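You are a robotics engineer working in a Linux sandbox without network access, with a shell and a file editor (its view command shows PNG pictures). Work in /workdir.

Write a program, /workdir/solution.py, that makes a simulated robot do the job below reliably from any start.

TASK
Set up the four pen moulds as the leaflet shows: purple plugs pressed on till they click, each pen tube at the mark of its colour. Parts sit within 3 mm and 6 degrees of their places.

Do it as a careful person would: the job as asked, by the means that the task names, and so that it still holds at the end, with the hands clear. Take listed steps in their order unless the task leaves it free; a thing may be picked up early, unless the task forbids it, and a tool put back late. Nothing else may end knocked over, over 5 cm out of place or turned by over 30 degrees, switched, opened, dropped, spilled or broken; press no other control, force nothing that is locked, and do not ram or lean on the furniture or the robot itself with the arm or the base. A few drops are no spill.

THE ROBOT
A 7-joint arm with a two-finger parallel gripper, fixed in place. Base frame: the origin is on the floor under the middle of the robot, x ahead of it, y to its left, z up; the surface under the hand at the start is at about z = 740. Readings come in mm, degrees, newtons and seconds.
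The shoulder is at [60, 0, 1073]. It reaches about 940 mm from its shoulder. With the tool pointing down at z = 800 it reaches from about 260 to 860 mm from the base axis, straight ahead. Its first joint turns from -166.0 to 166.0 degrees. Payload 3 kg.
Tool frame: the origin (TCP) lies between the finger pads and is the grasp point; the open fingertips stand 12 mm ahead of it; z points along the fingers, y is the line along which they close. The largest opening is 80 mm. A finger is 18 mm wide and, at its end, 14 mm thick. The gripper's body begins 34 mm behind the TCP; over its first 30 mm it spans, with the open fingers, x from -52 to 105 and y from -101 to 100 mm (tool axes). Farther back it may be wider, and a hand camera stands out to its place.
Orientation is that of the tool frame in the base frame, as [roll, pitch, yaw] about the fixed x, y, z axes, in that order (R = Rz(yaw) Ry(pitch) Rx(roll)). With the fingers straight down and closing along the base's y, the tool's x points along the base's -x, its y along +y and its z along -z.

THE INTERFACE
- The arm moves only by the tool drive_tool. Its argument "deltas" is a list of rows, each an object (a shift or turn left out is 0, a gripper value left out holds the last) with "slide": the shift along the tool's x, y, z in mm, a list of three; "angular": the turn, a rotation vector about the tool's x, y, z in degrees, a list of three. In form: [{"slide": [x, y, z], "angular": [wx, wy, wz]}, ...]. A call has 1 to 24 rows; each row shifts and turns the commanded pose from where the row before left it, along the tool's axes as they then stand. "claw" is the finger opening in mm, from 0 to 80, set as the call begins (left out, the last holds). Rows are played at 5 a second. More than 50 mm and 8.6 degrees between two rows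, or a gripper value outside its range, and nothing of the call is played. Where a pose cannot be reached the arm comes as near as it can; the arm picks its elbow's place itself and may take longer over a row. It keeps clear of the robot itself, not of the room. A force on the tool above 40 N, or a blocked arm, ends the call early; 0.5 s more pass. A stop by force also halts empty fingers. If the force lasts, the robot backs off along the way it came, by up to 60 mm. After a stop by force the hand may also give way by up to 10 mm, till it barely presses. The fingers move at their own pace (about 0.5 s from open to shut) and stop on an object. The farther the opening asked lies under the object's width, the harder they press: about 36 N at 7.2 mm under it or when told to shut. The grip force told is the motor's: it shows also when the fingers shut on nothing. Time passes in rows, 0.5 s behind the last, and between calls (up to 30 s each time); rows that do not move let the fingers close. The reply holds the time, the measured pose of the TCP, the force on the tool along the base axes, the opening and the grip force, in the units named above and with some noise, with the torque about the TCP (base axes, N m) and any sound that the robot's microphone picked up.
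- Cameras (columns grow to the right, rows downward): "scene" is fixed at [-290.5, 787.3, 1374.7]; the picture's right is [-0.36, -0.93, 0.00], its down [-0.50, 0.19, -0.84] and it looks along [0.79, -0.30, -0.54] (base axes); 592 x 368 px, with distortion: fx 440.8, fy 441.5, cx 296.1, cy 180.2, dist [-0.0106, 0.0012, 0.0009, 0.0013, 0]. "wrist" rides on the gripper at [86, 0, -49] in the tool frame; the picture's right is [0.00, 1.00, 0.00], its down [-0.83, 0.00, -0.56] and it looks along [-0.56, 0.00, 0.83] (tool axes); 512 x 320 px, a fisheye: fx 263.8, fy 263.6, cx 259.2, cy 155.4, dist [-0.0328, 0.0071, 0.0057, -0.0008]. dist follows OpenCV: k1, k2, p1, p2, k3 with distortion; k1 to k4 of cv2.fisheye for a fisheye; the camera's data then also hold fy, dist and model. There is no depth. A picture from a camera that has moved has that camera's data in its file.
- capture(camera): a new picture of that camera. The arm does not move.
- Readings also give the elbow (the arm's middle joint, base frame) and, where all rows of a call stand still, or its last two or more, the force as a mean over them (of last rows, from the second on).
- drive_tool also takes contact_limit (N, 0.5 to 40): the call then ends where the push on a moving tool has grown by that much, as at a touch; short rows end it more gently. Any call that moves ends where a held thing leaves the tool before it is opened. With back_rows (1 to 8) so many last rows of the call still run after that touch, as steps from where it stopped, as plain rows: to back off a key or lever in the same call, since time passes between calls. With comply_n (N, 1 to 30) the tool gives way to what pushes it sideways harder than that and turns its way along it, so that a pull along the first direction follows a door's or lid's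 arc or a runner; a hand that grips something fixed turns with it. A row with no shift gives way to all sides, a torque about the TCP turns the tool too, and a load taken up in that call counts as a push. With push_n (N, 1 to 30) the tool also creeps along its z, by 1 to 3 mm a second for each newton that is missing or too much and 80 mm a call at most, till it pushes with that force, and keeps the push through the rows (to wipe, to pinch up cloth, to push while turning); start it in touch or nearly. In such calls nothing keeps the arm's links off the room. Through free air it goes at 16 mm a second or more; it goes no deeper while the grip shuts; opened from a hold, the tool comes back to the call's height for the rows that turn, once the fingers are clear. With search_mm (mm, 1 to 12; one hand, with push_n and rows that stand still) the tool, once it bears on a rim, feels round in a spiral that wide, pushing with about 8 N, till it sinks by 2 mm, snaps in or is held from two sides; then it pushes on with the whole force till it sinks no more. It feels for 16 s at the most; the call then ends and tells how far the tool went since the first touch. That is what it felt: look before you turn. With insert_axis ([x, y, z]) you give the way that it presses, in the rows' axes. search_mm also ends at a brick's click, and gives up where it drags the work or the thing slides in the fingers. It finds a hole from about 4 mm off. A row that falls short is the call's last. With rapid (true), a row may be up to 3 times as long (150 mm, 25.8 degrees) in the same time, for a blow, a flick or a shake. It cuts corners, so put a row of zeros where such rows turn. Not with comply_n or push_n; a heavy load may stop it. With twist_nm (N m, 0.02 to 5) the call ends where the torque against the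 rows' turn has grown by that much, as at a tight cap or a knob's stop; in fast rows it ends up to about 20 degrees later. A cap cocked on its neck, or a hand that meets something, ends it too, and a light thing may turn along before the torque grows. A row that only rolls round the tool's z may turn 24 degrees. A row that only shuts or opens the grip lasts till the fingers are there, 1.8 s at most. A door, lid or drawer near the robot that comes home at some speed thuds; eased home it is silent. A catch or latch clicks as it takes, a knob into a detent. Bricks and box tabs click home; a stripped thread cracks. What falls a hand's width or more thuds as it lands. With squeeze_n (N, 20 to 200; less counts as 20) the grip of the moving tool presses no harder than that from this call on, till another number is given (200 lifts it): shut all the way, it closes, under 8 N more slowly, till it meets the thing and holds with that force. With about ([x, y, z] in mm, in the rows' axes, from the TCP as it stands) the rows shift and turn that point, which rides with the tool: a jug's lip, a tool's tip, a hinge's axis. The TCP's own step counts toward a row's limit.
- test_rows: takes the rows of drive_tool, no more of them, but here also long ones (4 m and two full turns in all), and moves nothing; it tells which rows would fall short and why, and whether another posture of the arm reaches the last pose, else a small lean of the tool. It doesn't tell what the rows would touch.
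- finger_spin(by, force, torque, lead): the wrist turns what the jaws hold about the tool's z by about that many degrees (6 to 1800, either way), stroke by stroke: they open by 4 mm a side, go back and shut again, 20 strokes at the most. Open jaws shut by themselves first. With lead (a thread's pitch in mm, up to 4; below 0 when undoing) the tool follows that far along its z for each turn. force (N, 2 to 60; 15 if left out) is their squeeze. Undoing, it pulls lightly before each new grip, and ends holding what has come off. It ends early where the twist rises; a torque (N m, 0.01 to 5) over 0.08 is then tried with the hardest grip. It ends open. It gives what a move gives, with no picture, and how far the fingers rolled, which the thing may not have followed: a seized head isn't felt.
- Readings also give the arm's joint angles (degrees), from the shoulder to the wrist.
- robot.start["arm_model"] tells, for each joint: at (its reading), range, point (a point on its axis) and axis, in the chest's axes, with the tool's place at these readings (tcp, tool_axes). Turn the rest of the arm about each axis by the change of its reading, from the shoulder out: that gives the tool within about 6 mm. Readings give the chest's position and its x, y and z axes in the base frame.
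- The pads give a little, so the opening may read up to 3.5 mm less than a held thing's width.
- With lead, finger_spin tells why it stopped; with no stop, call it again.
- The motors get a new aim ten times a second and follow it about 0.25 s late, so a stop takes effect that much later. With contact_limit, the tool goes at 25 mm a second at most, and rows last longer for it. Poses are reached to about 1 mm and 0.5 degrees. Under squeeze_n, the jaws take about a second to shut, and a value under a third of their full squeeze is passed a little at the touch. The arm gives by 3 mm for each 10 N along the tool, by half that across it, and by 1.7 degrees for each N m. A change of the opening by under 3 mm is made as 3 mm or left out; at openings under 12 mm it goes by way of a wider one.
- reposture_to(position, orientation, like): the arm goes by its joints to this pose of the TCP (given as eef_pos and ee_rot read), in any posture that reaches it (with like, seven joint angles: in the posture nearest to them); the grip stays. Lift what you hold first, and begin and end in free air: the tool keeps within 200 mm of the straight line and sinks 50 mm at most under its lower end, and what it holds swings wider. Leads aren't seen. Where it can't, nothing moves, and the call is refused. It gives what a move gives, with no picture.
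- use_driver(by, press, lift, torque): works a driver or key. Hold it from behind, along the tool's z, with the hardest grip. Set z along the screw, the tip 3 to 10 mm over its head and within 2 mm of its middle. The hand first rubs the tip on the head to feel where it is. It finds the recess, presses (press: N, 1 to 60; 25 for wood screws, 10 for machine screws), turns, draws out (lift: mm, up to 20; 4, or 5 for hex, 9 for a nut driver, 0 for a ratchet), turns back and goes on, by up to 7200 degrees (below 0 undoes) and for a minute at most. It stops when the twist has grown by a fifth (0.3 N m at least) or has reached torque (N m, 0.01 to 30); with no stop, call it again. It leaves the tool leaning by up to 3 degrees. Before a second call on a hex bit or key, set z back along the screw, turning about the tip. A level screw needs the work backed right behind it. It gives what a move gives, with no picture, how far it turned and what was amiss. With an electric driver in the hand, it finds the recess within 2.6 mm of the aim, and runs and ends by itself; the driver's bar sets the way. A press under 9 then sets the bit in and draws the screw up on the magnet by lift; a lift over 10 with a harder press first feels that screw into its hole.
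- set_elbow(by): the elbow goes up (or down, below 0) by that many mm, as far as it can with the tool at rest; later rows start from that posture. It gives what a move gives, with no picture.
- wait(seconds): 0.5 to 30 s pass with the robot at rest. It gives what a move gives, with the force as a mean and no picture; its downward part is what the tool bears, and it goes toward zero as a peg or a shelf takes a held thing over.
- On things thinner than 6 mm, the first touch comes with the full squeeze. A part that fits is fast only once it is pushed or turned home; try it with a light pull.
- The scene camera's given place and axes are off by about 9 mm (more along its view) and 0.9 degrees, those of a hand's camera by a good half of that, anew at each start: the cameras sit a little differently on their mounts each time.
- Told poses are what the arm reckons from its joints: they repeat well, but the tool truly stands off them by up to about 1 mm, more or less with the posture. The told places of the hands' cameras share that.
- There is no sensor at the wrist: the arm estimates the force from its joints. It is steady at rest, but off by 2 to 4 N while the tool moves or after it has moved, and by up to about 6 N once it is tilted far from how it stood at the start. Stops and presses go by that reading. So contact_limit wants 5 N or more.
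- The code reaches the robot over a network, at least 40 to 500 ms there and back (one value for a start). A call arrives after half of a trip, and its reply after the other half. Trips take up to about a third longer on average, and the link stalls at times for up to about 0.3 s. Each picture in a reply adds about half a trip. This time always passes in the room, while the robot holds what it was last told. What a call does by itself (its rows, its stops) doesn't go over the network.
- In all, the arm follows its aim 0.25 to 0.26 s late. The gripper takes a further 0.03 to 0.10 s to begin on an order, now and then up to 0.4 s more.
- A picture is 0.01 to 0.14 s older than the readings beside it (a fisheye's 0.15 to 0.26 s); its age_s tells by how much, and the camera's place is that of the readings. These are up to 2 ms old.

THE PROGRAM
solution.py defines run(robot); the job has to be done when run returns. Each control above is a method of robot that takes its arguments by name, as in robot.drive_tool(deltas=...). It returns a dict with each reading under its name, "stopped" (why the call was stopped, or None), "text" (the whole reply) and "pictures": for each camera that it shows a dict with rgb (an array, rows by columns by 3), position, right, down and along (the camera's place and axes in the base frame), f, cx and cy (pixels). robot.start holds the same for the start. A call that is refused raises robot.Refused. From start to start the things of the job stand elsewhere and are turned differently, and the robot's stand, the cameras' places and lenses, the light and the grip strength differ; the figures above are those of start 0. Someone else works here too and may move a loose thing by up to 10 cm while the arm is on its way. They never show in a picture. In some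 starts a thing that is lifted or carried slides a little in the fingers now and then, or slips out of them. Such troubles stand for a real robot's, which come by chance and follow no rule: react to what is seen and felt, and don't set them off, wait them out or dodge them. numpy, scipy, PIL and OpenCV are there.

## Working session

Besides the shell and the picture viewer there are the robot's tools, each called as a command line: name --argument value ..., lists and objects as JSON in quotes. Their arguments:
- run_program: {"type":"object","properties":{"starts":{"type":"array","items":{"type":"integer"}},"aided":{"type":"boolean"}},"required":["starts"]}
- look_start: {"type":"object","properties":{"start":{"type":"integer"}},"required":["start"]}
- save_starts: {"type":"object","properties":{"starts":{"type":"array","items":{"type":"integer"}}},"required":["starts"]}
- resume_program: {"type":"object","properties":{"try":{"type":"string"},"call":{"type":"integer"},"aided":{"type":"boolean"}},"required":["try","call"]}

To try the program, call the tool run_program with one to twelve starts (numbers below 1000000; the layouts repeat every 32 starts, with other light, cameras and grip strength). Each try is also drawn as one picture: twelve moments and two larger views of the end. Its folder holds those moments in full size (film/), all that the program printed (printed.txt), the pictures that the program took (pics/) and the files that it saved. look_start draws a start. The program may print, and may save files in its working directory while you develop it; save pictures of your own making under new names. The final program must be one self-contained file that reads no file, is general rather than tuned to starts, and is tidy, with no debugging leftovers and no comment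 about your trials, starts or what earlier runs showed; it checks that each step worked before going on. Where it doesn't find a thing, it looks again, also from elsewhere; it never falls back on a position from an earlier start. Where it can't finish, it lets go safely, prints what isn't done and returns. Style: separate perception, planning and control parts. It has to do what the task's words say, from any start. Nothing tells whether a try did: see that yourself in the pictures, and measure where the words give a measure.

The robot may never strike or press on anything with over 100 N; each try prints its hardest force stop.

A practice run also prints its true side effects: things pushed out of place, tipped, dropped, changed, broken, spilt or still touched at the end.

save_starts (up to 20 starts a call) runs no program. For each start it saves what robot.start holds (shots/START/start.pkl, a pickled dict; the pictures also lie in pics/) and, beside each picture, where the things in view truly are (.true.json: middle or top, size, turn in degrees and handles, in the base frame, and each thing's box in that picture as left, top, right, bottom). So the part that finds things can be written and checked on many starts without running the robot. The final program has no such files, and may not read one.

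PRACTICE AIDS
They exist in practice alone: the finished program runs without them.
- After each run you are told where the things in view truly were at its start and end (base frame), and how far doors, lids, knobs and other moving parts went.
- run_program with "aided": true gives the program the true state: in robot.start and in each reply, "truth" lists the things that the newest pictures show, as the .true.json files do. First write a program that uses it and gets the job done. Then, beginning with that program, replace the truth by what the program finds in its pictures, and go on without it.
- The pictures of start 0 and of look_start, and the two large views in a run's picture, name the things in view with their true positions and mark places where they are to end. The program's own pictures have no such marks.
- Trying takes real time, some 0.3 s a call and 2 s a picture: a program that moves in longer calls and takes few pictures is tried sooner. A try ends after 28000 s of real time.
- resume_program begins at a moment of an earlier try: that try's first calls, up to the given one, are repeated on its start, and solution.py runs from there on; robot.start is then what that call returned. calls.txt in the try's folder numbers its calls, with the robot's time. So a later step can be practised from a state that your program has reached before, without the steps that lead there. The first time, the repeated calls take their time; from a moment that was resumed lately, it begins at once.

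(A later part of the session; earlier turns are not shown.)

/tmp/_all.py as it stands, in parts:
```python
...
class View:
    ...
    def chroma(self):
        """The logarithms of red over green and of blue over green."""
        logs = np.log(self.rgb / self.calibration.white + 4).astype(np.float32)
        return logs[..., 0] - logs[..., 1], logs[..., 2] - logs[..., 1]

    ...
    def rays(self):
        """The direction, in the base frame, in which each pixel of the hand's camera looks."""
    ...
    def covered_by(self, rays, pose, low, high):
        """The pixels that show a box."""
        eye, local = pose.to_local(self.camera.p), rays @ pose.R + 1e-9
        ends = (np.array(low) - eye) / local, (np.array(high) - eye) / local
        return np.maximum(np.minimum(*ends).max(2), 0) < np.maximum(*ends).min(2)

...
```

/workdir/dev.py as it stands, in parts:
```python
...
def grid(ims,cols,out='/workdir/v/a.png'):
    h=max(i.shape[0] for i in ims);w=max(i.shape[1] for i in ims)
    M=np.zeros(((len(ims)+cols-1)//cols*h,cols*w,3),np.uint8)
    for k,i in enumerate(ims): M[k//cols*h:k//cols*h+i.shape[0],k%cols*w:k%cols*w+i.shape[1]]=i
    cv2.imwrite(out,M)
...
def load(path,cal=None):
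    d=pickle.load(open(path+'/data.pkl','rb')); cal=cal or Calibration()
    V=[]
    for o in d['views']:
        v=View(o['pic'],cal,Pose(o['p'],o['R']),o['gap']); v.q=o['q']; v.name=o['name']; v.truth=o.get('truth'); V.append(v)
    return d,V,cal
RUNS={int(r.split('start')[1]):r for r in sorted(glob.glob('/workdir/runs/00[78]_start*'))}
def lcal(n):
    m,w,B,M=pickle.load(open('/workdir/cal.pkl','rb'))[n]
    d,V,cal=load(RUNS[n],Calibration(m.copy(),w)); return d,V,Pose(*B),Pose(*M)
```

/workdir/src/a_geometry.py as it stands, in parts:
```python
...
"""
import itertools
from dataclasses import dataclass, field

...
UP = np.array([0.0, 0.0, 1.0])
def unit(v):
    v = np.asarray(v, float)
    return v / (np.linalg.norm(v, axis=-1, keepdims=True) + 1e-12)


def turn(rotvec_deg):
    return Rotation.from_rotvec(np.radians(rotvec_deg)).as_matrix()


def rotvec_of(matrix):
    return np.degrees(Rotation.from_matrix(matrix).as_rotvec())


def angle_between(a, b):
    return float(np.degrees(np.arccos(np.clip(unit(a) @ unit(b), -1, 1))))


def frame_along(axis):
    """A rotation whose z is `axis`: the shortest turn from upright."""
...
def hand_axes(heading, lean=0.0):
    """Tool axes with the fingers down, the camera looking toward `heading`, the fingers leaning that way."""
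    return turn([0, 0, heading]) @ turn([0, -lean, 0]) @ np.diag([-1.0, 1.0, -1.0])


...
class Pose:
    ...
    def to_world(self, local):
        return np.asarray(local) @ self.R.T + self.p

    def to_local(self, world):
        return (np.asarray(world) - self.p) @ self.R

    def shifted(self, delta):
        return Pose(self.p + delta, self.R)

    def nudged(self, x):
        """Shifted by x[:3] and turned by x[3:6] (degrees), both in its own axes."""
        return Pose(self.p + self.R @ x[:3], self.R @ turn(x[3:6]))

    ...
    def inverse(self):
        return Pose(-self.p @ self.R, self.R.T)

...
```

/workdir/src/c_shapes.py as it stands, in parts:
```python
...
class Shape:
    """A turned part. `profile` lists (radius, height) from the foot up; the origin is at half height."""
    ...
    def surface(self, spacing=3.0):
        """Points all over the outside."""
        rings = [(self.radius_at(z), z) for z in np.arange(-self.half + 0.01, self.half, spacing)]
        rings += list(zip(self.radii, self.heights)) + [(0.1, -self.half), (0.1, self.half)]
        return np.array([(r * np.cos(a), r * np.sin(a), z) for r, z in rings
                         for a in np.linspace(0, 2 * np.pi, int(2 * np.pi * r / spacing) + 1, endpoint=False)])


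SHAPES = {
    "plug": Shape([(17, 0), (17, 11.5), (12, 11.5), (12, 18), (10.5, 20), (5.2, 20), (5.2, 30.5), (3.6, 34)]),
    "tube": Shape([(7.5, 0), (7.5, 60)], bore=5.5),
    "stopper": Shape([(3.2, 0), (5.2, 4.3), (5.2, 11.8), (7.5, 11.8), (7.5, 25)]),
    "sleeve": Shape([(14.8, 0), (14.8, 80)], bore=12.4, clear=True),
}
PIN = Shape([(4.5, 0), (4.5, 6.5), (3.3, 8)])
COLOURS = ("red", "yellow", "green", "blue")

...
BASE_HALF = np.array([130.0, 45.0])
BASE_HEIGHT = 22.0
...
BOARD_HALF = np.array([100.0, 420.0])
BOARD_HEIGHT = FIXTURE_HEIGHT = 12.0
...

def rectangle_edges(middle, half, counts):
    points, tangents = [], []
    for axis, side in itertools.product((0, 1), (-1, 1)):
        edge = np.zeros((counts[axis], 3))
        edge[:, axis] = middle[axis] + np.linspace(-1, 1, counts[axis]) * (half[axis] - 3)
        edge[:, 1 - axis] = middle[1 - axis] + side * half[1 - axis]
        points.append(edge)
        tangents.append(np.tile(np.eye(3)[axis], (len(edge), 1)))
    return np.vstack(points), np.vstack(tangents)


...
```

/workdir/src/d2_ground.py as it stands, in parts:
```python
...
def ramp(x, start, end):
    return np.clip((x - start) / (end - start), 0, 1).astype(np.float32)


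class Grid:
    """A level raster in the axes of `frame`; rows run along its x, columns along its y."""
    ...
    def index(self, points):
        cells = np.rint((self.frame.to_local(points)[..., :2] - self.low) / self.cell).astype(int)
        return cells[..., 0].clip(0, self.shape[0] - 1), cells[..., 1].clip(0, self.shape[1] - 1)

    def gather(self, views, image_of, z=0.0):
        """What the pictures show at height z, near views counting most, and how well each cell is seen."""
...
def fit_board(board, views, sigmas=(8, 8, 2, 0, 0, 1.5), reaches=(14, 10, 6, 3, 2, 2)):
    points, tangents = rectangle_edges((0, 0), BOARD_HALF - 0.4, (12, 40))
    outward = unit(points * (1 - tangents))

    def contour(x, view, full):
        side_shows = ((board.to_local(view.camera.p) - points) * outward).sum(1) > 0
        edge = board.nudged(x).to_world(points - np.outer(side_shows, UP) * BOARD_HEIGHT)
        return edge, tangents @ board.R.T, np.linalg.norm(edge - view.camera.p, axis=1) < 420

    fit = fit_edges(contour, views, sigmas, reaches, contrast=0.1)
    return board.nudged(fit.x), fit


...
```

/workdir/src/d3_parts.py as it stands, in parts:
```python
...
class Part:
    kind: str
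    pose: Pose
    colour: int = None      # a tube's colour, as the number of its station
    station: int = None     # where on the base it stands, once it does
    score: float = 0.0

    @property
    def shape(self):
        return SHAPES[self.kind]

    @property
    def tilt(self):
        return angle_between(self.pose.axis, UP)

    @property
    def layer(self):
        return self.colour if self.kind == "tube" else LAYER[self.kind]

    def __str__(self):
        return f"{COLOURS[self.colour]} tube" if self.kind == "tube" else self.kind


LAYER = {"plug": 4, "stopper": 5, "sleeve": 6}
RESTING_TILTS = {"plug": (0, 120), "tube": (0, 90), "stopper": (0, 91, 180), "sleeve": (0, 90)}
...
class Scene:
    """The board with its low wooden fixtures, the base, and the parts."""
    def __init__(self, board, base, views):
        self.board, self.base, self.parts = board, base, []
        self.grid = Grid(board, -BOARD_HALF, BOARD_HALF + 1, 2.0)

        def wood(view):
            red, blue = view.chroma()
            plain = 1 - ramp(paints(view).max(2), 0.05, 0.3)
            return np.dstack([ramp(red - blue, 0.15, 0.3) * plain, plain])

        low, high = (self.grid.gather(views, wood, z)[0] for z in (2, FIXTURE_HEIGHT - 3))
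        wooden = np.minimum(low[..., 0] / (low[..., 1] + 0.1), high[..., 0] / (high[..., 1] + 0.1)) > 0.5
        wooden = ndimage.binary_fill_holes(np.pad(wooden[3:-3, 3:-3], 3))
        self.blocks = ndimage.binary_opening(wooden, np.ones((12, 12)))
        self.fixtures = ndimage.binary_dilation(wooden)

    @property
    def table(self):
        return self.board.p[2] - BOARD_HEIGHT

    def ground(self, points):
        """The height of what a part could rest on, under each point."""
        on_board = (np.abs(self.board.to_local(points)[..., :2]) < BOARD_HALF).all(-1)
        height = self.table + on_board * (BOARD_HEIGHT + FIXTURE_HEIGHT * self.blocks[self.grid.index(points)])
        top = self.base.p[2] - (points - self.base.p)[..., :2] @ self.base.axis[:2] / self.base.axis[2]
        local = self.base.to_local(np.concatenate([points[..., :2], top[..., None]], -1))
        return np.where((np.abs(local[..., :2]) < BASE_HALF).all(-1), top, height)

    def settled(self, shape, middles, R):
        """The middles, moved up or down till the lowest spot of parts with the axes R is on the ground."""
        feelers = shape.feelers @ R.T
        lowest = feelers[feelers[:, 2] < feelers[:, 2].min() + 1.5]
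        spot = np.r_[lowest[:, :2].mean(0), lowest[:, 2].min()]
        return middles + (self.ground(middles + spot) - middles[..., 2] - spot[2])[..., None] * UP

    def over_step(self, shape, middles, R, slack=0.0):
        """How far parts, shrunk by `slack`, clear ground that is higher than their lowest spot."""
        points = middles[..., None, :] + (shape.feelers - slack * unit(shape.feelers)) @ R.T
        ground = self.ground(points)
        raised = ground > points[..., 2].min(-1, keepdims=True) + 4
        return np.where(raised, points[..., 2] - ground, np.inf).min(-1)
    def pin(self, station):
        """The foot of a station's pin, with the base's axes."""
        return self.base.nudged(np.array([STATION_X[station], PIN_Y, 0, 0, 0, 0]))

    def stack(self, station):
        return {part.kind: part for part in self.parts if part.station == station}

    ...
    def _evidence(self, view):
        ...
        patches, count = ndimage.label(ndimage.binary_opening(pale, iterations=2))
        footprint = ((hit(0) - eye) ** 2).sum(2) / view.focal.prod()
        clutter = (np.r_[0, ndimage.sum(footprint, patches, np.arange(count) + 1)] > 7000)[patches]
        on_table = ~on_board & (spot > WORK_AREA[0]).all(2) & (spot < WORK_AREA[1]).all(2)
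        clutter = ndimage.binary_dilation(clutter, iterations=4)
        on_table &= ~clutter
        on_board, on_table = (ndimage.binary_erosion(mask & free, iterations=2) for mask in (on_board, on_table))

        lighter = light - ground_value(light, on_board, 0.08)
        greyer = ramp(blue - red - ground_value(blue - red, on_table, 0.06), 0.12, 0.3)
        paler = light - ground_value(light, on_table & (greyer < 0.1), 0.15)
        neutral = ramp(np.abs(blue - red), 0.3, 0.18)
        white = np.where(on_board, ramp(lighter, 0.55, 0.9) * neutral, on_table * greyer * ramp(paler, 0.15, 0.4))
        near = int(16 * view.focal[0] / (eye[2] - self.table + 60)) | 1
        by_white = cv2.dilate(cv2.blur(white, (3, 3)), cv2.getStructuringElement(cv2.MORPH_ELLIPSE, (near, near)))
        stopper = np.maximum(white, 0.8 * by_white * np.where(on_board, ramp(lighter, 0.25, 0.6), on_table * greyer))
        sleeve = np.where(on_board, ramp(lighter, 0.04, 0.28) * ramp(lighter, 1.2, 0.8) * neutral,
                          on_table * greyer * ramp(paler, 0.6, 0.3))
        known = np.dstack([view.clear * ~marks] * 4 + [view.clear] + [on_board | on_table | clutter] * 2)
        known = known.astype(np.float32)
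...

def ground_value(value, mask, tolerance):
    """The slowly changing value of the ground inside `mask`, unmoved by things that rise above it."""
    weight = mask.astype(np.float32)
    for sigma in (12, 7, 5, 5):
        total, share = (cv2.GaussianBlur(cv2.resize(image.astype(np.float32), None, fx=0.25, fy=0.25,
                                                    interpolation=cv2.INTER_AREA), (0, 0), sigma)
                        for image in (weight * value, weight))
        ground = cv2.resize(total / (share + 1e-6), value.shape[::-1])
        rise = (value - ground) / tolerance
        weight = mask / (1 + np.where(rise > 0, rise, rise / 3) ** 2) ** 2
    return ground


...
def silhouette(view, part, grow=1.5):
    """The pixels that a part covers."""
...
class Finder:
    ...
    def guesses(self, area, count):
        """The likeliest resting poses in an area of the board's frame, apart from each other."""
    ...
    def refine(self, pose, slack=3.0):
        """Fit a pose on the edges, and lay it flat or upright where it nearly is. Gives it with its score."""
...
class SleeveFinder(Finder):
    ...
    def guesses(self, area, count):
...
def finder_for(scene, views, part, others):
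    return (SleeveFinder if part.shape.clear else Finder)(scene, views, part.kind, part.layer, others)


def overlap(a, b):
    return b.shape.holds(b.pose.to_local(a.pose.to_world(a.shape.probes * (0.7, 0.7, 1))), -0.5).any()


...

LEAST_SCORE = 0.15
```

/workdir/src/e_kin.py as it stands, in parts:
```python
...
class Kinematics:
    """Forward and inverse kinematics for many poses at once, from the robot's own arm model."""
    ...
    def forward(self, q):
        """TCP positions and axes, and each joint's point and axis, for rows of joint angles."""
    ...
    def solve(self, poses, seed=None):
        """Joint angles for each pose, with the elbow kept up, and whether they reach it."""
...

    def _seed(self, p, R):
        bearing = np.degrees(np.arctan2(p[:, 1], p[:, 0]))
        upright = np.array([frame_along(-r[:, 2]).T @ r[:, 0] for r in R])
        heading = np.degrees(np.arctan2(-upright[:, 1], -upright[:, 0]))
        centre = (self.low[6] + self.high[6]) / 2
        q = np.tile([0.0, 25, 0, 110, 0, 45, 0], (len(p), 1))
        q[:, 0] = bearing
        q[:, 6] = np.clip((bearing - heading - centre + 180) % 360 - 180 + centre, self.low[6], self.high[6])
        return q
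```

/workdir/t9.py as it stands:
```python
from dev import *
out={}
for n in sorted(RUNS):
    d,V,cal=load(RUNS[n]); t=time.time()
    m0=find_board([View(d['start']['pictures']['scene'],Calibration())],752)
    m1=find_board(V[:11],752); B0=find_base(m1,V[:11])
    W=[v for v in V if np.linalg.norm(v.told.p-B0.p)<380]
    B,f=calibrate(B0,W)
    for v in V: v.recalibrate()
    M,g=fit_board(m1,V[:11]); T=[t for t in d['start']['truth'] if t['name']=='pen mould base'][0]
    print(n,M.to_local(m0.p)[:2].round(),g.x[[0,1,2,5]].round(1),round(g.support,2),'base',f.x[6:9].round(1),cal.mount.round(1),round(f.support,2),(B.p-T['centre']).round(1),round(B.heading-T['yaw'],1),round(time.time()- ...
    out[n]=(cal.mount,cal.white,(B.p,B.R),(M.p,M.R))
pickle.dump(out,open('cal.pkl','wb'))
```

View /workdir/v/a.png

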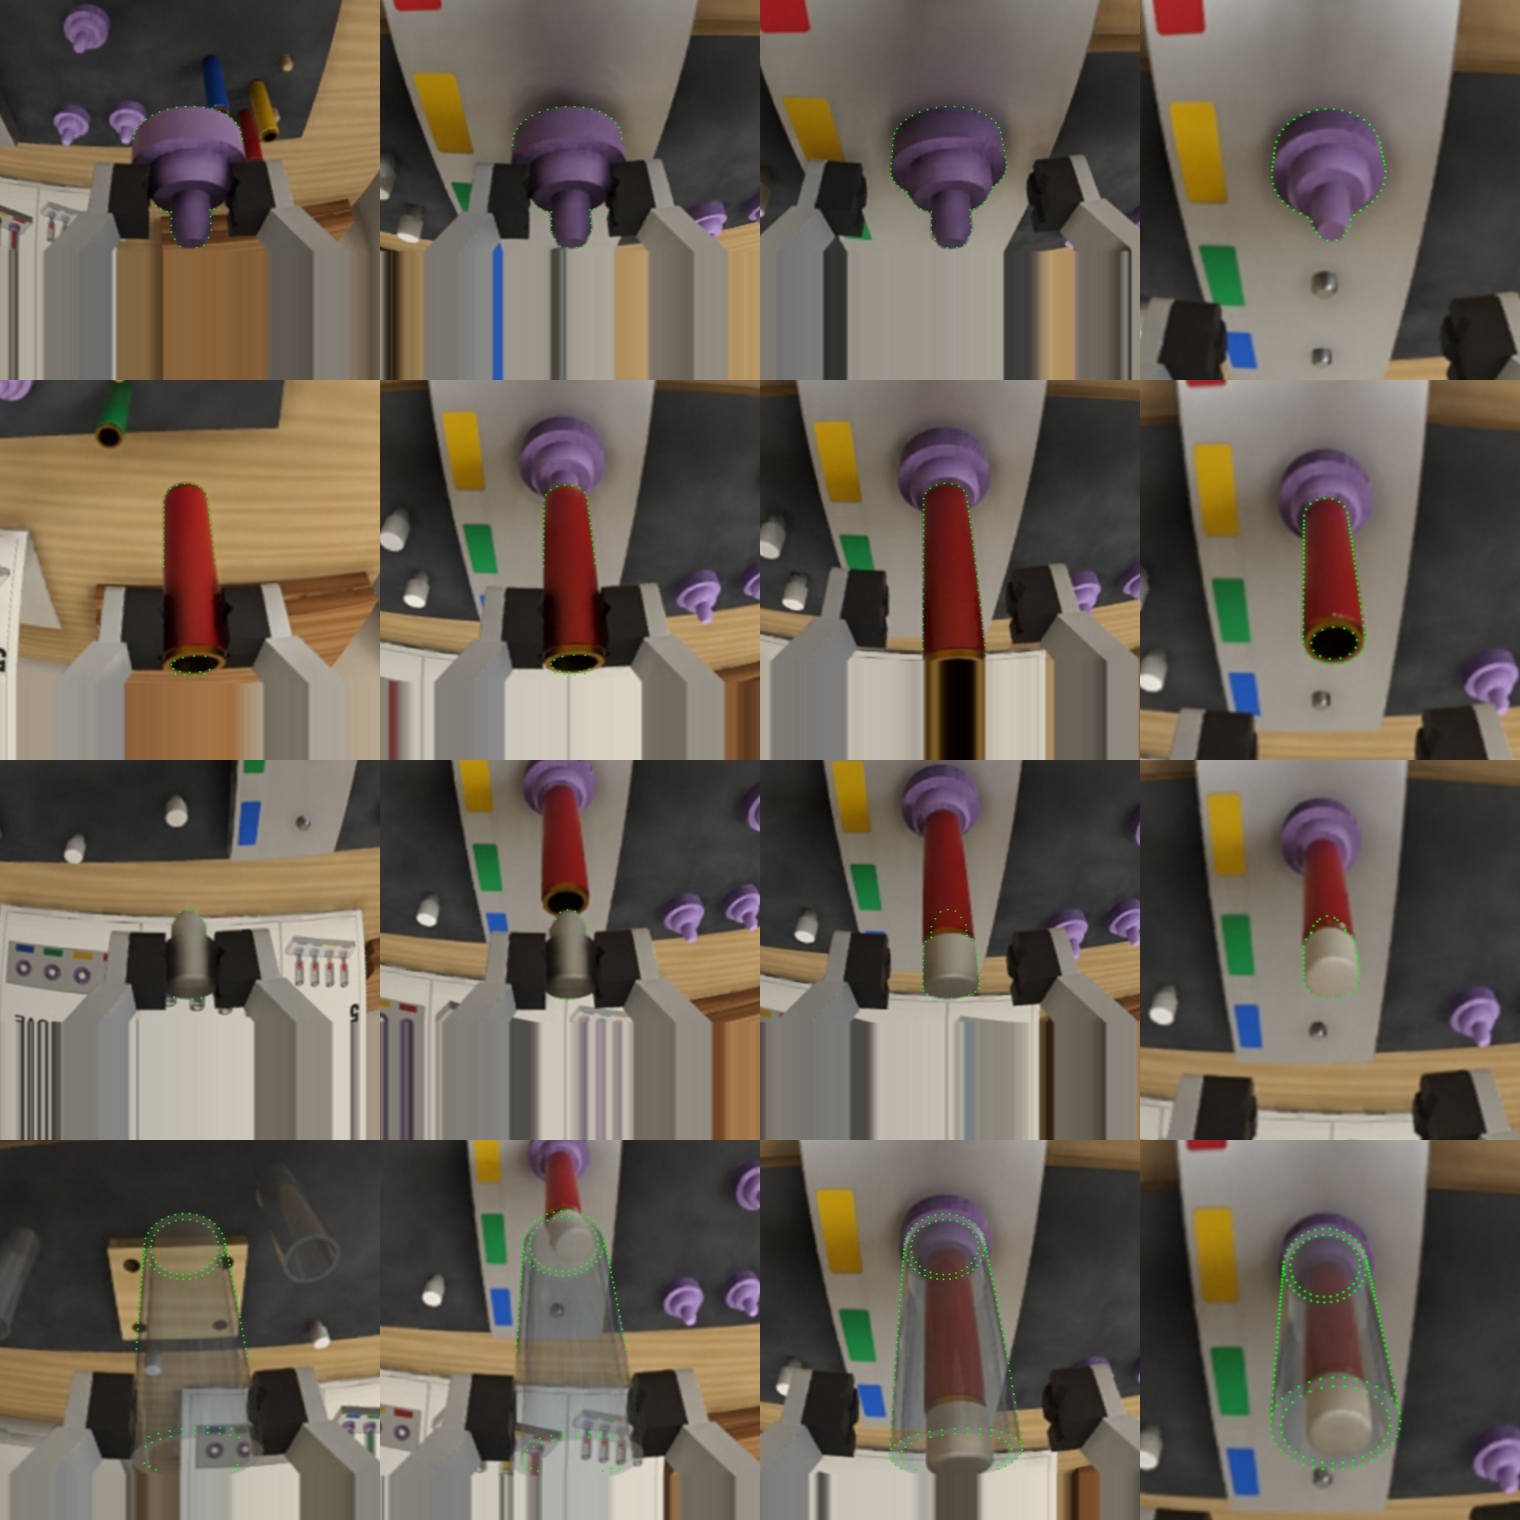

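```bash
cd /workdir && python3 - <<'EOF'
s=open('src/c_shapes.py').read()
s=s.replace('''def rectangle_edges(middle, half, counts):
    points, tangents = [], []
    for axis, side in itertools.product((0, 1), (-1, 1)):
        edge = np.zeros((counts[axis], 3))
''','''def rectangle_edges(middle, half, counts, sunk=0.6):
    """Points and tangents round a level rectangle, whose softened edges show a little below its face."""
    points, tangents = [], []
    for axis, side in itertools.product((0, 1), (-1, 1)):
        edge = np.full((counts[axis], 3), -sunk)
''')
s=s.replace('''COLOURS = (''','''STOPPER_HEAD = Shape([(7.5, 0), (7.5, 13.2)])
ORDER = ("plug", "tube", "stopper", "sleeve")
SEAT = {"plug": 0.0, "tube": 20.0, "stopper": 68.5, "sleeve": 11.4}     # of the foot, above the base's top
ENTRY = {"plug": 8.0, "tube": 14.0, "stopper": 11.8, "sleeve": 82.5}    # how far it slides down to that seat
COLOURS = (''')
s=s.replace('''        rings += list(zip(self.radii, self.heights)) + [(0.1, -self.half), (0.1, self.half)]
''','''        rings += list(zip(self.radii, self.heights))
        rings += [(r, self.heights[end]) for end in (0, -1) for r in np.arange(0.1, self.radii[end], spacing)]
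''')
open('src/c_shapes.py','w').write(s)
s=open('src/d2_ground.py').read()
s=s.replace("BOARD_HALF - 0.4, (12, 40))","BOARD_HALF - 0.4, (12, 40), 0.9)").replace("outward = unit(points * (1 - tangents))","outward = unit(points * (1 - tangents) * (1, 1, 0))")
open('src/d2_ground.py','w').write(s)
s=open('src/d3_parts.py').read()
s=s.replace('''        self.fixtures = ndimage.binary_dilation(wooden)
''','''        self.fixtures = ndimage.binary_dilation(wooden)
        self.room = Grid(board, (-460, -800), (520, 800), 5.0)
        self.clutter = np.full(self.room.shape, -100.0)

    def map_clutter(self, views):
        """Whatever stands round the board and is no part: how deep in it each cell of the room lies."""
        def tone(view):
            red, blue = view.chroma()
            return blue - red

        x, y = self.room.xy[..., 0], self.room.xy[..., 1]
        beyond = np.maximum(np.abs(x) - BOARD_HALF[0], np.abs(y) - BOARD_HALF[1])
        bare_tone = np.median(self.room.gather(views, tone, -BOARD_HEIGHT)[0][(beyond > 20) & (beyond < 60)])

        def bare(view):
            own = view.covered_by(view.rays(), self.base, np.r_[-BASE_HALF - 5, -BASE_HEIGHT], np.r_[BASE_HALF + 5, 9])
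            for part in self.parts:
                own |= silhouette(view, part, 5)
            return (own | (np.abs(cv2.blur(tone(view), (5, 5)) - bare_tone) < 0.16)).astype(np.float32)

        share, seen = self.room.gather(views, bare, -BOARD_HEIGHT)
        foreign = np.where(seen > 0.03, share[..., 0] * (seen + 0.02) < 0.25 * seen, x > BOARD_HALF[0])
        foreign = ndimage.binary_opening(np.pad(foreign & (beyond > 40), 9, "edge"), np.ones((9, 9)))[9:-9, 9:-9]
        self.clutter = self.room.cell * (ndimage.distance_transform_edt(foreign)
                                         - ndimage.distance_transform_edt(~foreign))
''')
s=s.replace('''    def stack(self, station):''','''    def seat(self, kind, station):
        """Where a part belongs at a station."""
        return self.pin(station).shifted((SEAT[kind] + SHAPES[kind].half) * self.base.axis)

    def move_base(self, base):
        for part in self.parts:
            if part.station is not None:
                part.pose = base @ self.base.inverse() @ part.pose
        self.base = base

    def loose(self):
        return [part for part in self.parts if part.station is None]

    def stack(self, station):''')
s=s.replace('''        lighter = light - ground_value(light, on_board, 0.08)
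        greyer = ramp(blue - red - ground_value(blue - red, on_table, 0.06), 0.12, 0.3)
        paler = light - ground_value(light, on_table & (greyer < 0.1), 0.15)
''','''        zoom = np.clip(280 / (eye[2] - self.table), 1, 2.2)
        lighter = light - ground_value(light, on_board, 0.08, zoom)
        greyer = ramp(blue - red - ground_value(blue - red, on_table, 0.06, zoom), 0.12, 0.3)
        paler = light - ground_value(light, on_table & (greyer < 0.1), 0.15, zoom)
''').replace("def ground_value(value, mask, tolerance):","def ground_value(value, mask, tolerance, zoom):").replace("(0, 0), sigma)\n","(0, 0), sigma * zoom)\n")
s=s.replace('''LEAST_SCORE = 0.15
''','''def find_again(scene, views, part, reach=45.0):
    """A loose part's pose and score in new pictures, searched for around its last known place."""
    others = [other for other in scene.parts if other is not part]
    finder, middle = finder_for(scene, views, part, others), scene.board.to_local(part.pose.p)[:2]
    found = [finder.refine(pose) for pose in [part.pose] + finder.guesses((middle - reach, middle + reach), 2)]
    found = [(pose, score) for pose, score in found if not any(overlap(Part(part.kind, pose), b) for b in others)]
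    return max(found, key=lambda item: item[1], default=(part.pose, 0.0))
''').replace('LAYER = {','LEAST_SCORE = 0.3\nLAYER = {')
open('src/d3_parts.py','w').write(s)
EOF
cat > src/f_room.py <<'EOF'


# ======================================================================================================
# Planning: room for the hand
# ======================================================================================================

def box_surface(low, high, spacing):
    sides = [np.linspace(a, b, int((b - a) / spacing) + 2) for a, b in zip(low, high)]
    points = np.array(list(itertools.product(*sides)))
    return points[(np.isclose(points, low) | np.isclose(points, high)).any(1)]


FINGERTIP, FINGER_HALF, PAD_BACK = 12.0, 9.0, -5.0
HAND_BOXES = [((-23, -105, -62), (23, 105, -32)), ((-30, -105, -107), (30, 105, -62)),      # the body
              ((-55, -47, -86), (-27, 47, -43)),                                            # the box on its back
              ((73, -17, -79), (113, 17, -39)), ((28, -16, -97), (76, 16, -62)),            # the camera
              ((-47, -47, -260), (47, 47, -107)), ((-30, -98, -165), (30, -47, -110))]      # the last link
HAND_BODY = np.vstack([box_surface(low, high, 9.0 if high[2] > -100 else 16.0) for low, high in HAND_BOXES])
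BALL = unit(box_surface((-1, -1, -1), (1, 1, 0.2), 0.6))


@functools.lru_cache(None)
def hand_points(width, opening):
    """Points on the hand, with the room that its fingers sweep between two gaps."""
    fingers = []
    for z in np.r_[np.arange(-32, 0, 4.0), np.arange(0, FINGERTIP + 1, 2.0)]:
        thick, half = np.interp(z, (-27, -10), (26, 14)), np.interp(z, (-27, -10), (11, FINGER_HALF))
        layer = box_surface((-half, width / 2, -1), (half, opening / 2 + thick, 1), 3.5 if z > -1 else 5.0)
        fingers.append(layer[layer[:, 2] == (1 if z == FINGERTIP else 0) if z > -1 else layer[:, 2] == 1])
        fingers[-1][:, 2] = z
    fingers = np.vstack(fingers)
    return np.vstack([fingers, fingers * (1, -1, 1), HAND_BODY])


class Obstacles:
    """Height maps of the scene, grown by several margins. A tighter fit costs more."""

    MARGINS = ((1.2, 1.5), (3.5, 0.5), (6.0, 0.15), (12.0, 0.0))

    def __init__(self, scene, around=None, skip=()):
        self.scene = scene
        if around is None:
            self.grid = scene.room
        else:
            middle = np.round(scene.board.to_local(around)[:2] / 1.25) * 1.25 + 0.625
            self.grid = Grid(scene.board, middle - 350, middle + 350, 1.25)
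        cells = self.grid.points()
        ground = scene.ground(cells).astype(np.float32)
        things = np.where(scene.fixtures[scene.grid.index(cells)] & (ground < scene.board.p[2] + 1),
                          scene.board.p[2] + FIXTURE_HEIGHT, 0).astype(np.float32)
        solids = [(part.shape, part.pose) for part in scene.parts if part not in skip]
        for shape, pose in solids + [(PIN, scene.pin(k).shifted(PIN.half * UP)) for k in range(4)
                                     if not any(part.station == k for part in scene.parts)]:
            points = pose.to_world(shape.surface(1.2))
            np.maximum.at(things, self.grid.index(points), points[:, 2])
        self.maps, grown = [], 0
        for margin, _ in self.MARGINS:
            cells = max(int(np.ceil(margin / self.grid.cell)) - grown, 0)
            disc = cv2.getStructuringElement(cv2.MORPH_ELLIPSE, (2 * cells + 1,) * 2) if cells > 1 else np.ones((3, 3))
            if cells:
                ground, things, grown = cv2.dilate(ground, disc), cv2.dilate(things, disc), grown + cells
            self.maps.append(np.maximum(ground + 0.5, things + 0.7 * margin))

    def cost(self, points):
        """For each row of points, the cost of its tightest fit; infinite where it collides."""
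        height, cells = points[..., 2], self.grid.index(points)
        cost = np.full(len(points), np.inf)
        for heights, (_, price) in zip(self.maps, self.MARGINS):
            cost[(height >= heights[cells]).all(1)] = price
        scene = self.scene
        cells = scene.room.index(points)
        depth, place = scene.clutter[cells] + 10, scene.room.xy[cells]
        behind = (place[..., 0] > BOARD_HALF[0]) & (np.abs(place[..., 1]) < BOARD_HALF[1] + 100)
        leans_back = behind & (height > scene.table + 15 + 3 * depth)
        return cost + np.where(((depth > 0) & ~leans_back).any(1), np.inf, 0.6 * (depth > 0).any(1))

    def hand_cost(self, poses, points):
        return np.concatenate([self.cost(np.array([pose.to_world(points) for pose in poses[i:i + 200]]))
                               for i in range(0, len(poses), 200)])

    def arm_cost(self, kinematics, joints):
        pivots = kinematics.forward(joints)[2]
        wrist, toward_elbow = pivots[:, 5], unit(pivots[:, 3] - pivots[:, 5])
        return self.cost(np.hstack([(wrist + along * toward_elbow)[:, None] + radius * BALL
                                    for along, radius in ((0, 80), (80, 85), (170, 75))]))
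EOF
cat > src/g_plan.py <<'EOF'


# ======================================================================================================
# Planning: grips, places and routes
# ======================================================================================================

TRAVEL_HEIGHT = 148.0       # of the hand's lowest point over the table: above a finished mould
GRIP_WIDTH = {"plug": 34.0, "tube": 15.0, "stopper": 15.0, "sleeve": 29.6}
GRIP_STRETCH = {"plug": (22.5, 34.0), "tube": (0, 60.0), "stopper": (0, 13.2), "sleeve": (0, 80.0)}
GRIP_DEPTHS = {"plug": (28.2,), "tube": (5, 12, 20, 29), "stopper": (-1, 5, 8, 11), "sleeve": (4, 11, 22, 36)}


@dataclass(eq=False)
class Grip:
    """How a part sits between the fingers: `held` is its pose in the tool's frame."""
    kind: str
    held: Pose
    width: float
    cost: float = 0.0
    can_mount: bool = True

    @property
    def slant(self):
        """The angle from the fingers to the part's foot, about the line along which they close."""
        return float(np.degrees(np.arctan2(self.held.axis[0], -self.held.axis[2])))

    @property
    def points(self):
        return self.held.to_world(SHAPES[self.kind].surface(8.0))

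    @property
    def stops_short(self):
        """How far above its seat a stopper is let go, so that the fingers stay above the tube."""
        if self.kind != "stopper":
            return 0.0
        tips = self.held.to_local([(x, 0, FINGERTIP) for x in (-FINGER_HALF, FINGER_HALF)])[:, 2]
        return max(SHAPES["stopper"].half - STOPPER_HEAD.length + 1.5 - tips.min(), 0.0)


def held_pose(shape, slant, below_top, ahead):
    """A part whose axis crosses the tool's z `ahead` of the TCP, `below_top` under the part's top."""
    R = turn([0, 180 - slant, 0])
    return Pose(ahead * UP - (shape.half - below_top) * R[:, 2], R)


@functools.lru_cache(None)
def make_grip(kind, slant, below_top, ahead):
    """The grip with its cost, or None where the pads hold too little or the part meets the hand."""
    shape = SHAPES[kind]
    grip = Grip(kind, held_pose(shape, slant, below_top, ahead), GRIP_WIDTH[kind], can_mount=kind != "plug")
    line = grip.held.to_world(np.outer(shape.half - np.arange(*GRIP_STRETCH[kind], 0.5), UP))
    touch = 0.5 * np.count_nonzero((np.abs(line[:, 0]) < FINGER_HALF) & (line[:, 2] > PAD_BACK) & (line[:, 2] < FINGERTIP))
    points = grip.points
    if touch < 5.5 or any(((points > np.array(low) - 2) & (points < np.array(high) + 2)).all(1).any()
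                          for low, high in HAND_BOXES):
        return None
    grip.cost = 0.03 * max(13 - touch, 0) + 0.1 * max(9 - touch, 0) + 0.05 * grip.stops_short + 0.002 * abs(below_top - 14)
    grip.can_mount &= grip.stops_short < 6.5
    return grip


# A plug is pressed on through the fingertips, which stand on its flange and hold its step.
PRESSING_GRIP = Grip("plug", held_pose(SHAPES["plug"], 0, 10.2, 0), 24.0)


@dataclass
class Reach:
    """A pose of the tool with the pose above it from which it is reached, and the joints up there."""
    pose: Pose
    above: Pose
    joints: np.ndarray
    opening: float
    cost: float


@dataclass
class Task:
    """Take `part` and mount it at `station`; with no station, set it down where it is handier."""
    part: Part
    grip: Grip
    pick: Reach
    station: int
    place: Reach

    @property
    def cost(self):
        return self.grip.cost + self.pick.cost + self.place.cost


class Planner:
    def __init__(self, scene, kinematics):
        self.scene, self.kinematics = scene, kinematics

    def raised(self, pose, points):
        """The pose, lifted if need be till all the points are at travelling height."""
        return pose.shifted(max(self.scene.table + TRAVEL_HEIGHT - pose.to_world(points)[:, 2].min(), 0) * UP)

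    def reaches(self, poses, grips, obstacles, extra=0.0, most=120):
        """For each pose of the tool and its grip a Reach, or None where the arm or the room forbid it."""
        leans = np.array([angle_between(pose.axis, -UP) for pose in poses])
        costs, openings = np.full(len(poses), np.inf), np.zeros(len(poses))
        widths = np.array([grip.width for grip in grips])
        for width, (spare, price) in itertools.product(np.unique(widths), ((10, 0.0), (6, 0.35))):
            rows = np.flatnonzero((widths == width) & (costs > price))
            if len(rows):
                opening = width + (min(spare, 8) if width == PRESSING_GRIP.width else spare)
                cost = price + obstacles.hand_cost([poses[i] for i in rows], hand_points(width, opening))
                better = cost < costs[rows]
                costs[rows[better]], openings[rows[better]] = cost[better], opening
        costs += extra + 0.5 * (leans / 55) ** 2 + 0.002 * leans
        result, order = [None] * len(poses), np.argsort(costs)[:np.isfinite(costs).sum()]
        for first in range(0, len(order), most):
            rows = order[first:first + most]
            low, low_ok = self.kinematics.solve([poses[i] for i in rows])
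            above = [self.raised(poses[i].shifted(45 * UP), np.vstack([HAND_BODY, grips[i].points, FINGERTIP * UP]))
                     for i in rows]
            high, high_ok = self.kinematics.solve(above, low)
            total = costs[rows] + self.kinematics.strain(low) + obstacles.arm_cost(self.kinematics, low)
            for n in np.flatnonzero(low_ok & high_ok & np.isfinite(total)):
                result[rows[n]] = Reach(poses[rows[n]], above[n], high[n], openings[rows[n]], total[n])
            if sum(reach is not None for reach in result) > most / 2:
                break
        return result

    # ---- taking a part -------------------------------------------------------------------------------

    def grips(self, part):
        """Poses of the tool, with their grips, from which the fingers could close on a part."""
        shape, upright = part.shape, abs(part.pose.axis[2]) > 0.97
        spins = np.arange(0, 360, 15.0) if upright else np.add.outer((0, 180), (0, -12, 12, -24, 24)).ravel()
        slants = (0, -15, 15, -30, 30, -45, 45) if upright else np.arange(-135, 136, 7.5)
        if upright and part.pose.axis[2] < 0 and not shape.bore:
            slants = (180, -165, 165, -150, 150, -135, 135)
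        for axis, spin in itertools.product([part.pose.axis, -part.pose.axis][:1 + bool(shape.bore)], spins):
            bearing = np.degrees(np.arctan2(axis[1], axis[0])) if not upright else self.scene.board.heading
            level = frame_along(axis) @ turn((bearing + spin) * UP)
            frame = Pose(part.pose.p, level)
            if part.kind == "plug" and part.tilt < 50:
                yield frame @ PRESSING_GRIP.held.inverse(), PRESSING_GRIP
            for slant in slants:
                R = level @ turn([0, slant - 180, 0])
                if R[2, 2] > -0.45:
                    continue
                for below_top in GRIP_DEPTHS[part.kind]:
                    spot = part.pose.p + (shape.half - below_top) * axis
                    floor = (shape.feelers @ part.pose.R.T)[:, 2].min() + part.pose.p[2]
                    corner = FINGER_HALF * abs(R[2, 0]) + (GRIP_WIDTH[part.kind] / 2 + 19) * abs(R[2, 1])
                    least = FINGERTIP + (spot[2] - floor - 1.3 - corner) / R[2, 2]
                    ahead = max(np.ceil(2 * least) / 2, 0.0 if slant == 0 else 3.0)
                    grip = make_grip(part.kind, slant, below_top, ahead) if ahead < 16 else None
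                    if grip:
                        yield frame @ grip.held.inverse(), grip

    def picks(self, part, skip=(), near=None, mounting=False):
        """The best way to reach the part with each grip, the cheapest first."""
        options = [(pose, grip) for pose, grip in self.grips(part) if grip.can_mount or not mounting]
        if not options:
            return []
        poses, grips = zip(*options)
        extra = np.array([0.3 * abs(pose.R[2, 1]) * (grip is not PRESSING_GRIP) for pose, grip in options])
        if near is not None:
            extra += [0.3 * min(np.linalg.norm(rotvec_of(near.R.T @ pose.R)) / 40, 1.5) for pose in poses]
        prior = np.array([grip.cost + mounting * 0.5 * (grip.slant / 55) ** 2 for grip in grips])
        best = {}
        for grip, reach in zip(grips, self.reaches(poses, grips, Obstacles(self.scene, part.pose.p, [part, *skip]),
                                                   extra + prior)):
            if reach and (grip not in best or reach.cost < best[grip].cost):
                best[grip] = reach
        ranked = sorted(best.items(), key=lambda item: item[1].cost)
        for grip, reach in ranked:
            reach.cost -= prior[grips.index(grip)]
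        return ranked

    # ---- putting it somewhere ------------------------------------------------------------------------

    def mounting(self, grip, station, obstacles):
        """The best way to hold a gripped part at its seat, or None."""
        seat = self.scene.seat(grip.kind, station).shifted(grip.stops_short * self.scene.base.axis)
        poses = [seat.nudged(np.r_[np.zeros(5), spin]) @ grip.held.inverse() for spin in np.arange(0, 360, 15.0)]
        radial = unit(seat.p * (1, 1, 0))
        extra = np.array([0.03 * (1 - abs(pose.R[:, 1] @ self.scene.base.R[:, 1])) + 0.03 * (pose.R[:, 0] @ radial)
                          for pose in poses])
        return min(filter(None, self.reaches(poses, [grip] * len(poses), obstacles, extra)),
                   key=lambda reach: reach.cost, default=None)

    def around_station(self, station, skip):
        return Obstacles(self.scene, self.scene.pin(station).p, [*skip, *self.scene.stack(station).values()])

    def free_spots(self, part, away_from=None):
        """Places on and just before the board with room around them, the handiest first."""
        scene = self.scene
        spots = scene.board.to_world([(x, y, 0) for x in (-155, -45, 0, 45) for y in range(-360, 361, 40)])
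        spots[:, 2] = scene.ground(spots)
        disc = np.array([(r * np.cos(a), r * np.sin(a), 0) for r in (15, 30, 44) for a in np.arange(0, 6.28, 0.3)])
        level = (scene.ground(spots[:, None] + disc) == spots[:, 2:]).all(1) & (spots[:, 2] < scene.board.p[2] + 1)
        pegs = scene.fixtures[scene.grid.index(spots[:, None] + disc)].any(1)
        others = np.array([other.pose.p for other in scene.parts if other is not part] + [scene.base.p])
        room = np.linalg.norm((spots[:, None] - others)[..., :2], axis=2).min(1)
        costs = np.abs(np.linalg.norm(spots[:, :2], axis=1) - 560) / 250 + np.maximum(150 - room, 0) / 60
        costs += 0.5 * (part.shape.clear and part.tilt > 45) * (spots[:, 2] > scene.table + 1)
        if away_from is not None:
            costs += np.maximum(260 - np.linalg.norm((spots - away_from)[:, :2], axis=1), 0) / 40
        return [spots[i] for i in np.argsort(costs) if level[i] and not pegs[i] and room[i] > 60]

    def setting_down(self, part, grip, spot, obstacles):
        """The best way to leave a gripped part at a spot: a plug as upright as can be, else top to the robot."""
        if part.kind == "plug":
            tilts = {tilt: (tilt / 40) ** 2 for tilt in range(-48, 49, 8)}
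        elif part.tilt < 20 or part.shape.bore and part.tilt > 160:
            tilts = {0: 0.0}
        else:
            tilts = {sign * tilt: abs(tilt - 90) / 20 for sign in (-1, 1) for tilt in (70, 90, 110)}
        poses, extra = [], []
        for tilt, heading in itertools.product(tilts, np.arange(0, 360, 30.0)):
            R = hand_axes(heading, tilt - grip.slant)
            if abs(tilt - grip.slant) > 70:
                continue
            points = part.shape.feelers @ (R @ grip.held.R).T
            pose = Pose(spot + (0.3 - points[:, 2].min()) * UP - R @ grip.held.p, R)
            tips = pose.to_world([(x, 0, FINGERTIP) for x in (-FINGER_HALF, FINGER_HALF)])[:, 2].min()
            poses.append(pose.shifted(max(spot[2] + 1.3 - tips, 0) * UP))
            outward = (R @ grip.held.axis) @ unit(spot * (1, 1, 0))
            extra.append(tilts[tilt] + 0.8 * (part.kind != "plug" and abs(tilt) > 45) * (1 + outward))
        reaches = self.reaches(poses, [grip] * len(poses), obstacles, np.array(extra)) if poses else []
        return min(filter(None, reaches), key=lambda reach: reach.cost, default=None)

    # ---- whole tasks ---------------------------------------------------------------------------------

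    def stations_for(self, part):
        scene = self.scene
        ready = [k for k in range(4) if len(scene.stack(k)) == ORDER.index(part.kind)]
        return [k for k in ready if part.kind != "tube" or k == part.colour]

    def mount_task(self, part, skip=(), near=None, stations=None):
        """The best way to take a part straight to its seat, or None."""
        picks = self.picks(part, skip, near, mounting=True)
        for station in (stations or self.stations_for(part)) if picks else ():
            obstacles, tasks = self.around_station(station, [part, *skip]), []
            for grip, pick in picks[:25]:
                place = self.mounting(grip, station, obstacles)
                if place:
                    tasks.append(Task(part, grip, pick, station, place))
                if len(tasks) == 4 or tasks and tasks[0].cost < 0.3:
                    break
            if tasks:
                return min(tasks, key=lambda task: task.cost)
        return None

    def move_task(self, part, near=None, away_from=None, skip=()):
        """The best way to take a part and set it down again where it is easier to take or out of the way."""
        picks = self.picks(part, skip, near)
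        if part.kind == "plug" and part.tilt > 50:
            picks = sorted(picks, key=lambda item: item[1].cost + abs(item[0].slant) / 20)
        for spot in self.free_spots(part, away_from)[:4] if picks else ():
            obstacles = Obstacles(self.scene, spot, [part])
            tasks = [Task(part, grip, pick, None, self.setting_down(part, grip, spot, obstacles))
                     for grip, pick in picks[:7]]
            tasks = [task for task in tasks if task.place]
            if tasks:
                return min(tasks, key=lambda task: task.cost)
        return None

    def unblocking_task(self, part):
        """Set aside a loose part that stands in the way of this one."""
        others = [other for other in self.scene.loose() if other is not part]
        wanted = self.mount_task(part, others) or self.move_task(part, skip=others)
        if wanted is None:
            return None
        for reach in (wanted.pick, wanted.place):
            hand = reach.pose.to_world(np.vstack([hand_points(wanted.grip.width, reach.opening), wanted.grip.points]))
            gaps = [np.linalg.norm(hand[:, None] - other.pose.to_world(other.shape.probes), axis=2).min()
                    for other in others]
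            for gap, other in sorted(zip(gaps, others), key=lambda item: item[0]):
                task = self.move_task(other, away_from=reach.pose.p) if gap < 14 else None
                if task:
                    return task
        return None

    def next_task(self, parts):
        """The easiest of the parts to mount; failing that, a move that makes one of them easier."""
        best = None
        for part in sorted(parts, key=lambda part: (part.score < 0.5, 20 < part.tilt < 160, -part.pose.p[2] // 6,
                                                    np.linalg.norm(part.pose.p[:2]))):
            task = self.mount_task(part)
            if task and (best is None or task.cost < best.cost):
                best = task
            if best and best.cost < (0.4 if best.part.tilt < 20 else 1.3):
                break
        if best and best.cost < 3.0:
            return best
        for plan, part in itertools.product((self.move_task, self.unblocking_task), parts):
            task = plan(part) if part.moves < 2 or plan == self.unblocking_task else None
            if task and (best is None or task.pick.cost < 1.5):
                return task
        return best

    # ---- looking and travelling ----------------------------------------------------------------------

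    def viewpoints(self, poses, points):
        """For each wished pose the nearest one, toward the robot, that is high enough and can be reached."""
        obstacles, result = Obstacles(self.scene), []
        for pose in poses:
            pose = self.raised(pose, points)
            tries = [pose.shifted(-pull * unit(pose.p * (1, 1, 0))) for pull in range(0, 301, 25)]
            joints, ok = self.kinematics.solve(tries)
            ok &= self.kinematics.strain(joints) < 0.35
            ok &= obstacles.hand_cost(tries, points) + obstacles.arm_cost(self.kinematics, joints) < 0.7
            if ok.any():
                result.append((tries[ok.argmax()], joints[ok.argmax()]))
        return result

    def route(self, start, goal, points):
        """Poses at travelling height from one set of joint angles to another, clear of the room's things."""
        obstacles, best = Obstacles(self.scene), None
        middle = (start + goal) / 2
        drawn_in = [np.r_[middle[0], middle[1] - pull, middle[2], min(middle[3] + pull, 150), middle[4:]]
                    for pull in (15, 30, 45)]
        for via in [middle] + drawn_in:
            count = int(np.abs(np.array([via - start, goal - via])).max() / 8) + 1
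            joints = np.vstack([np.linspace(start, via, count + 1)[1:], np.linspace(via, goal, count + 1)[1:-1]])
            poses = [self.raised(Pose(p, R), points) for p, R in zip(*self.kinematics.forward(joints)[:2])]
            costs = obstacles.hand_cost(poses, points) + obstacles.arm_cost(self.kinematics, joints)
            cost = np.minimum(costs, 10).mean()
            if best is None or cost < best[0] - 0.1:
                best = (cost, poses)
            if cost < 0.35:
                break
        return best[1]
EOF
python3 - <<'EOF'
s=open('/workdir/src/e_kin.py').read()
s=s.replace('''    def _seed(self''','''    def strain(self, q):
        """A cost for joints that are near the ends of their ranges."""
        return 0.5 * (np.clip(1 - np.minimum(q - self.low, self.high - q) / 20, 0, 1) ** 2).sum(1)

    def _seed(self''')
open('/workdir/src/e_kin.py','w').write(s)
s=open('/workdir/src/a_geometry.py').read()
s=s.replace("import itertools\n","import functools\nimport itertools\n")
open('/workdir/src/a_geometry.py','w').write(s)
s=open('/workdir/src/d3_parts.py').read()
s=s.replace("    score: float = 0.0\n","    score: float = 0.0\n    moves: int = 0          # how often it has been set down again\n")
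open('/workdir/src/d3_parts.py','w').write(s)
EOF
python3 t9.py >/dev/null; cat > t17.py <<'EOF'
from dev import *
def scene_of(n):
    d,V,B,M=lcal(n); V=V[:11]; sc=Scene(M,B,V)
    sc.parts=[Part(k,Pose(p,R),c,None,1) for k,c,p,R in pickle.load(open(f'/tmp/parts{n}.pkl','rb'))]
    sc.map_clutter(V); return d,V,sc
if __name__=='__main__':
    ims=[]
    for n in sorted(RUNS):
        d,V,sc=scene_of(n); g=sc.room
        c,w=g.gather(V,lambda v:v.rgb,-12); im=(c*((w+.02)/(w+1e-4))[...,None])[:,:,::-1].copy(); f=sc.clutter>0; im[f&~ndimage.binary_erosion(f)]=(0,255,0); im[f]=im[f]*0.7+[0,40,0]
        ims.append(cv2.resize(np.clip(im,0,255).astype('uint8')[::-1,::-1],None,fx=1.3,fy=1.3))
    grid(ims,4)
    K=Kinematics(d['start']); print(K.forward(K.at)[2].round(),K.tool.p)
EOF
python3 t17.py
```

```text
[[[  60.   -0. 1073.]
  [  60.   -0. 1073.]
  [ -58.  -10. 1366.]
  [  18.   -3. 1397.]
  [ 370.   29. 1225.]
  [ 370.   29. 1225.]
  [ 458.   37. 1118.]]] [ 457.5   36.6 1018.2]
```

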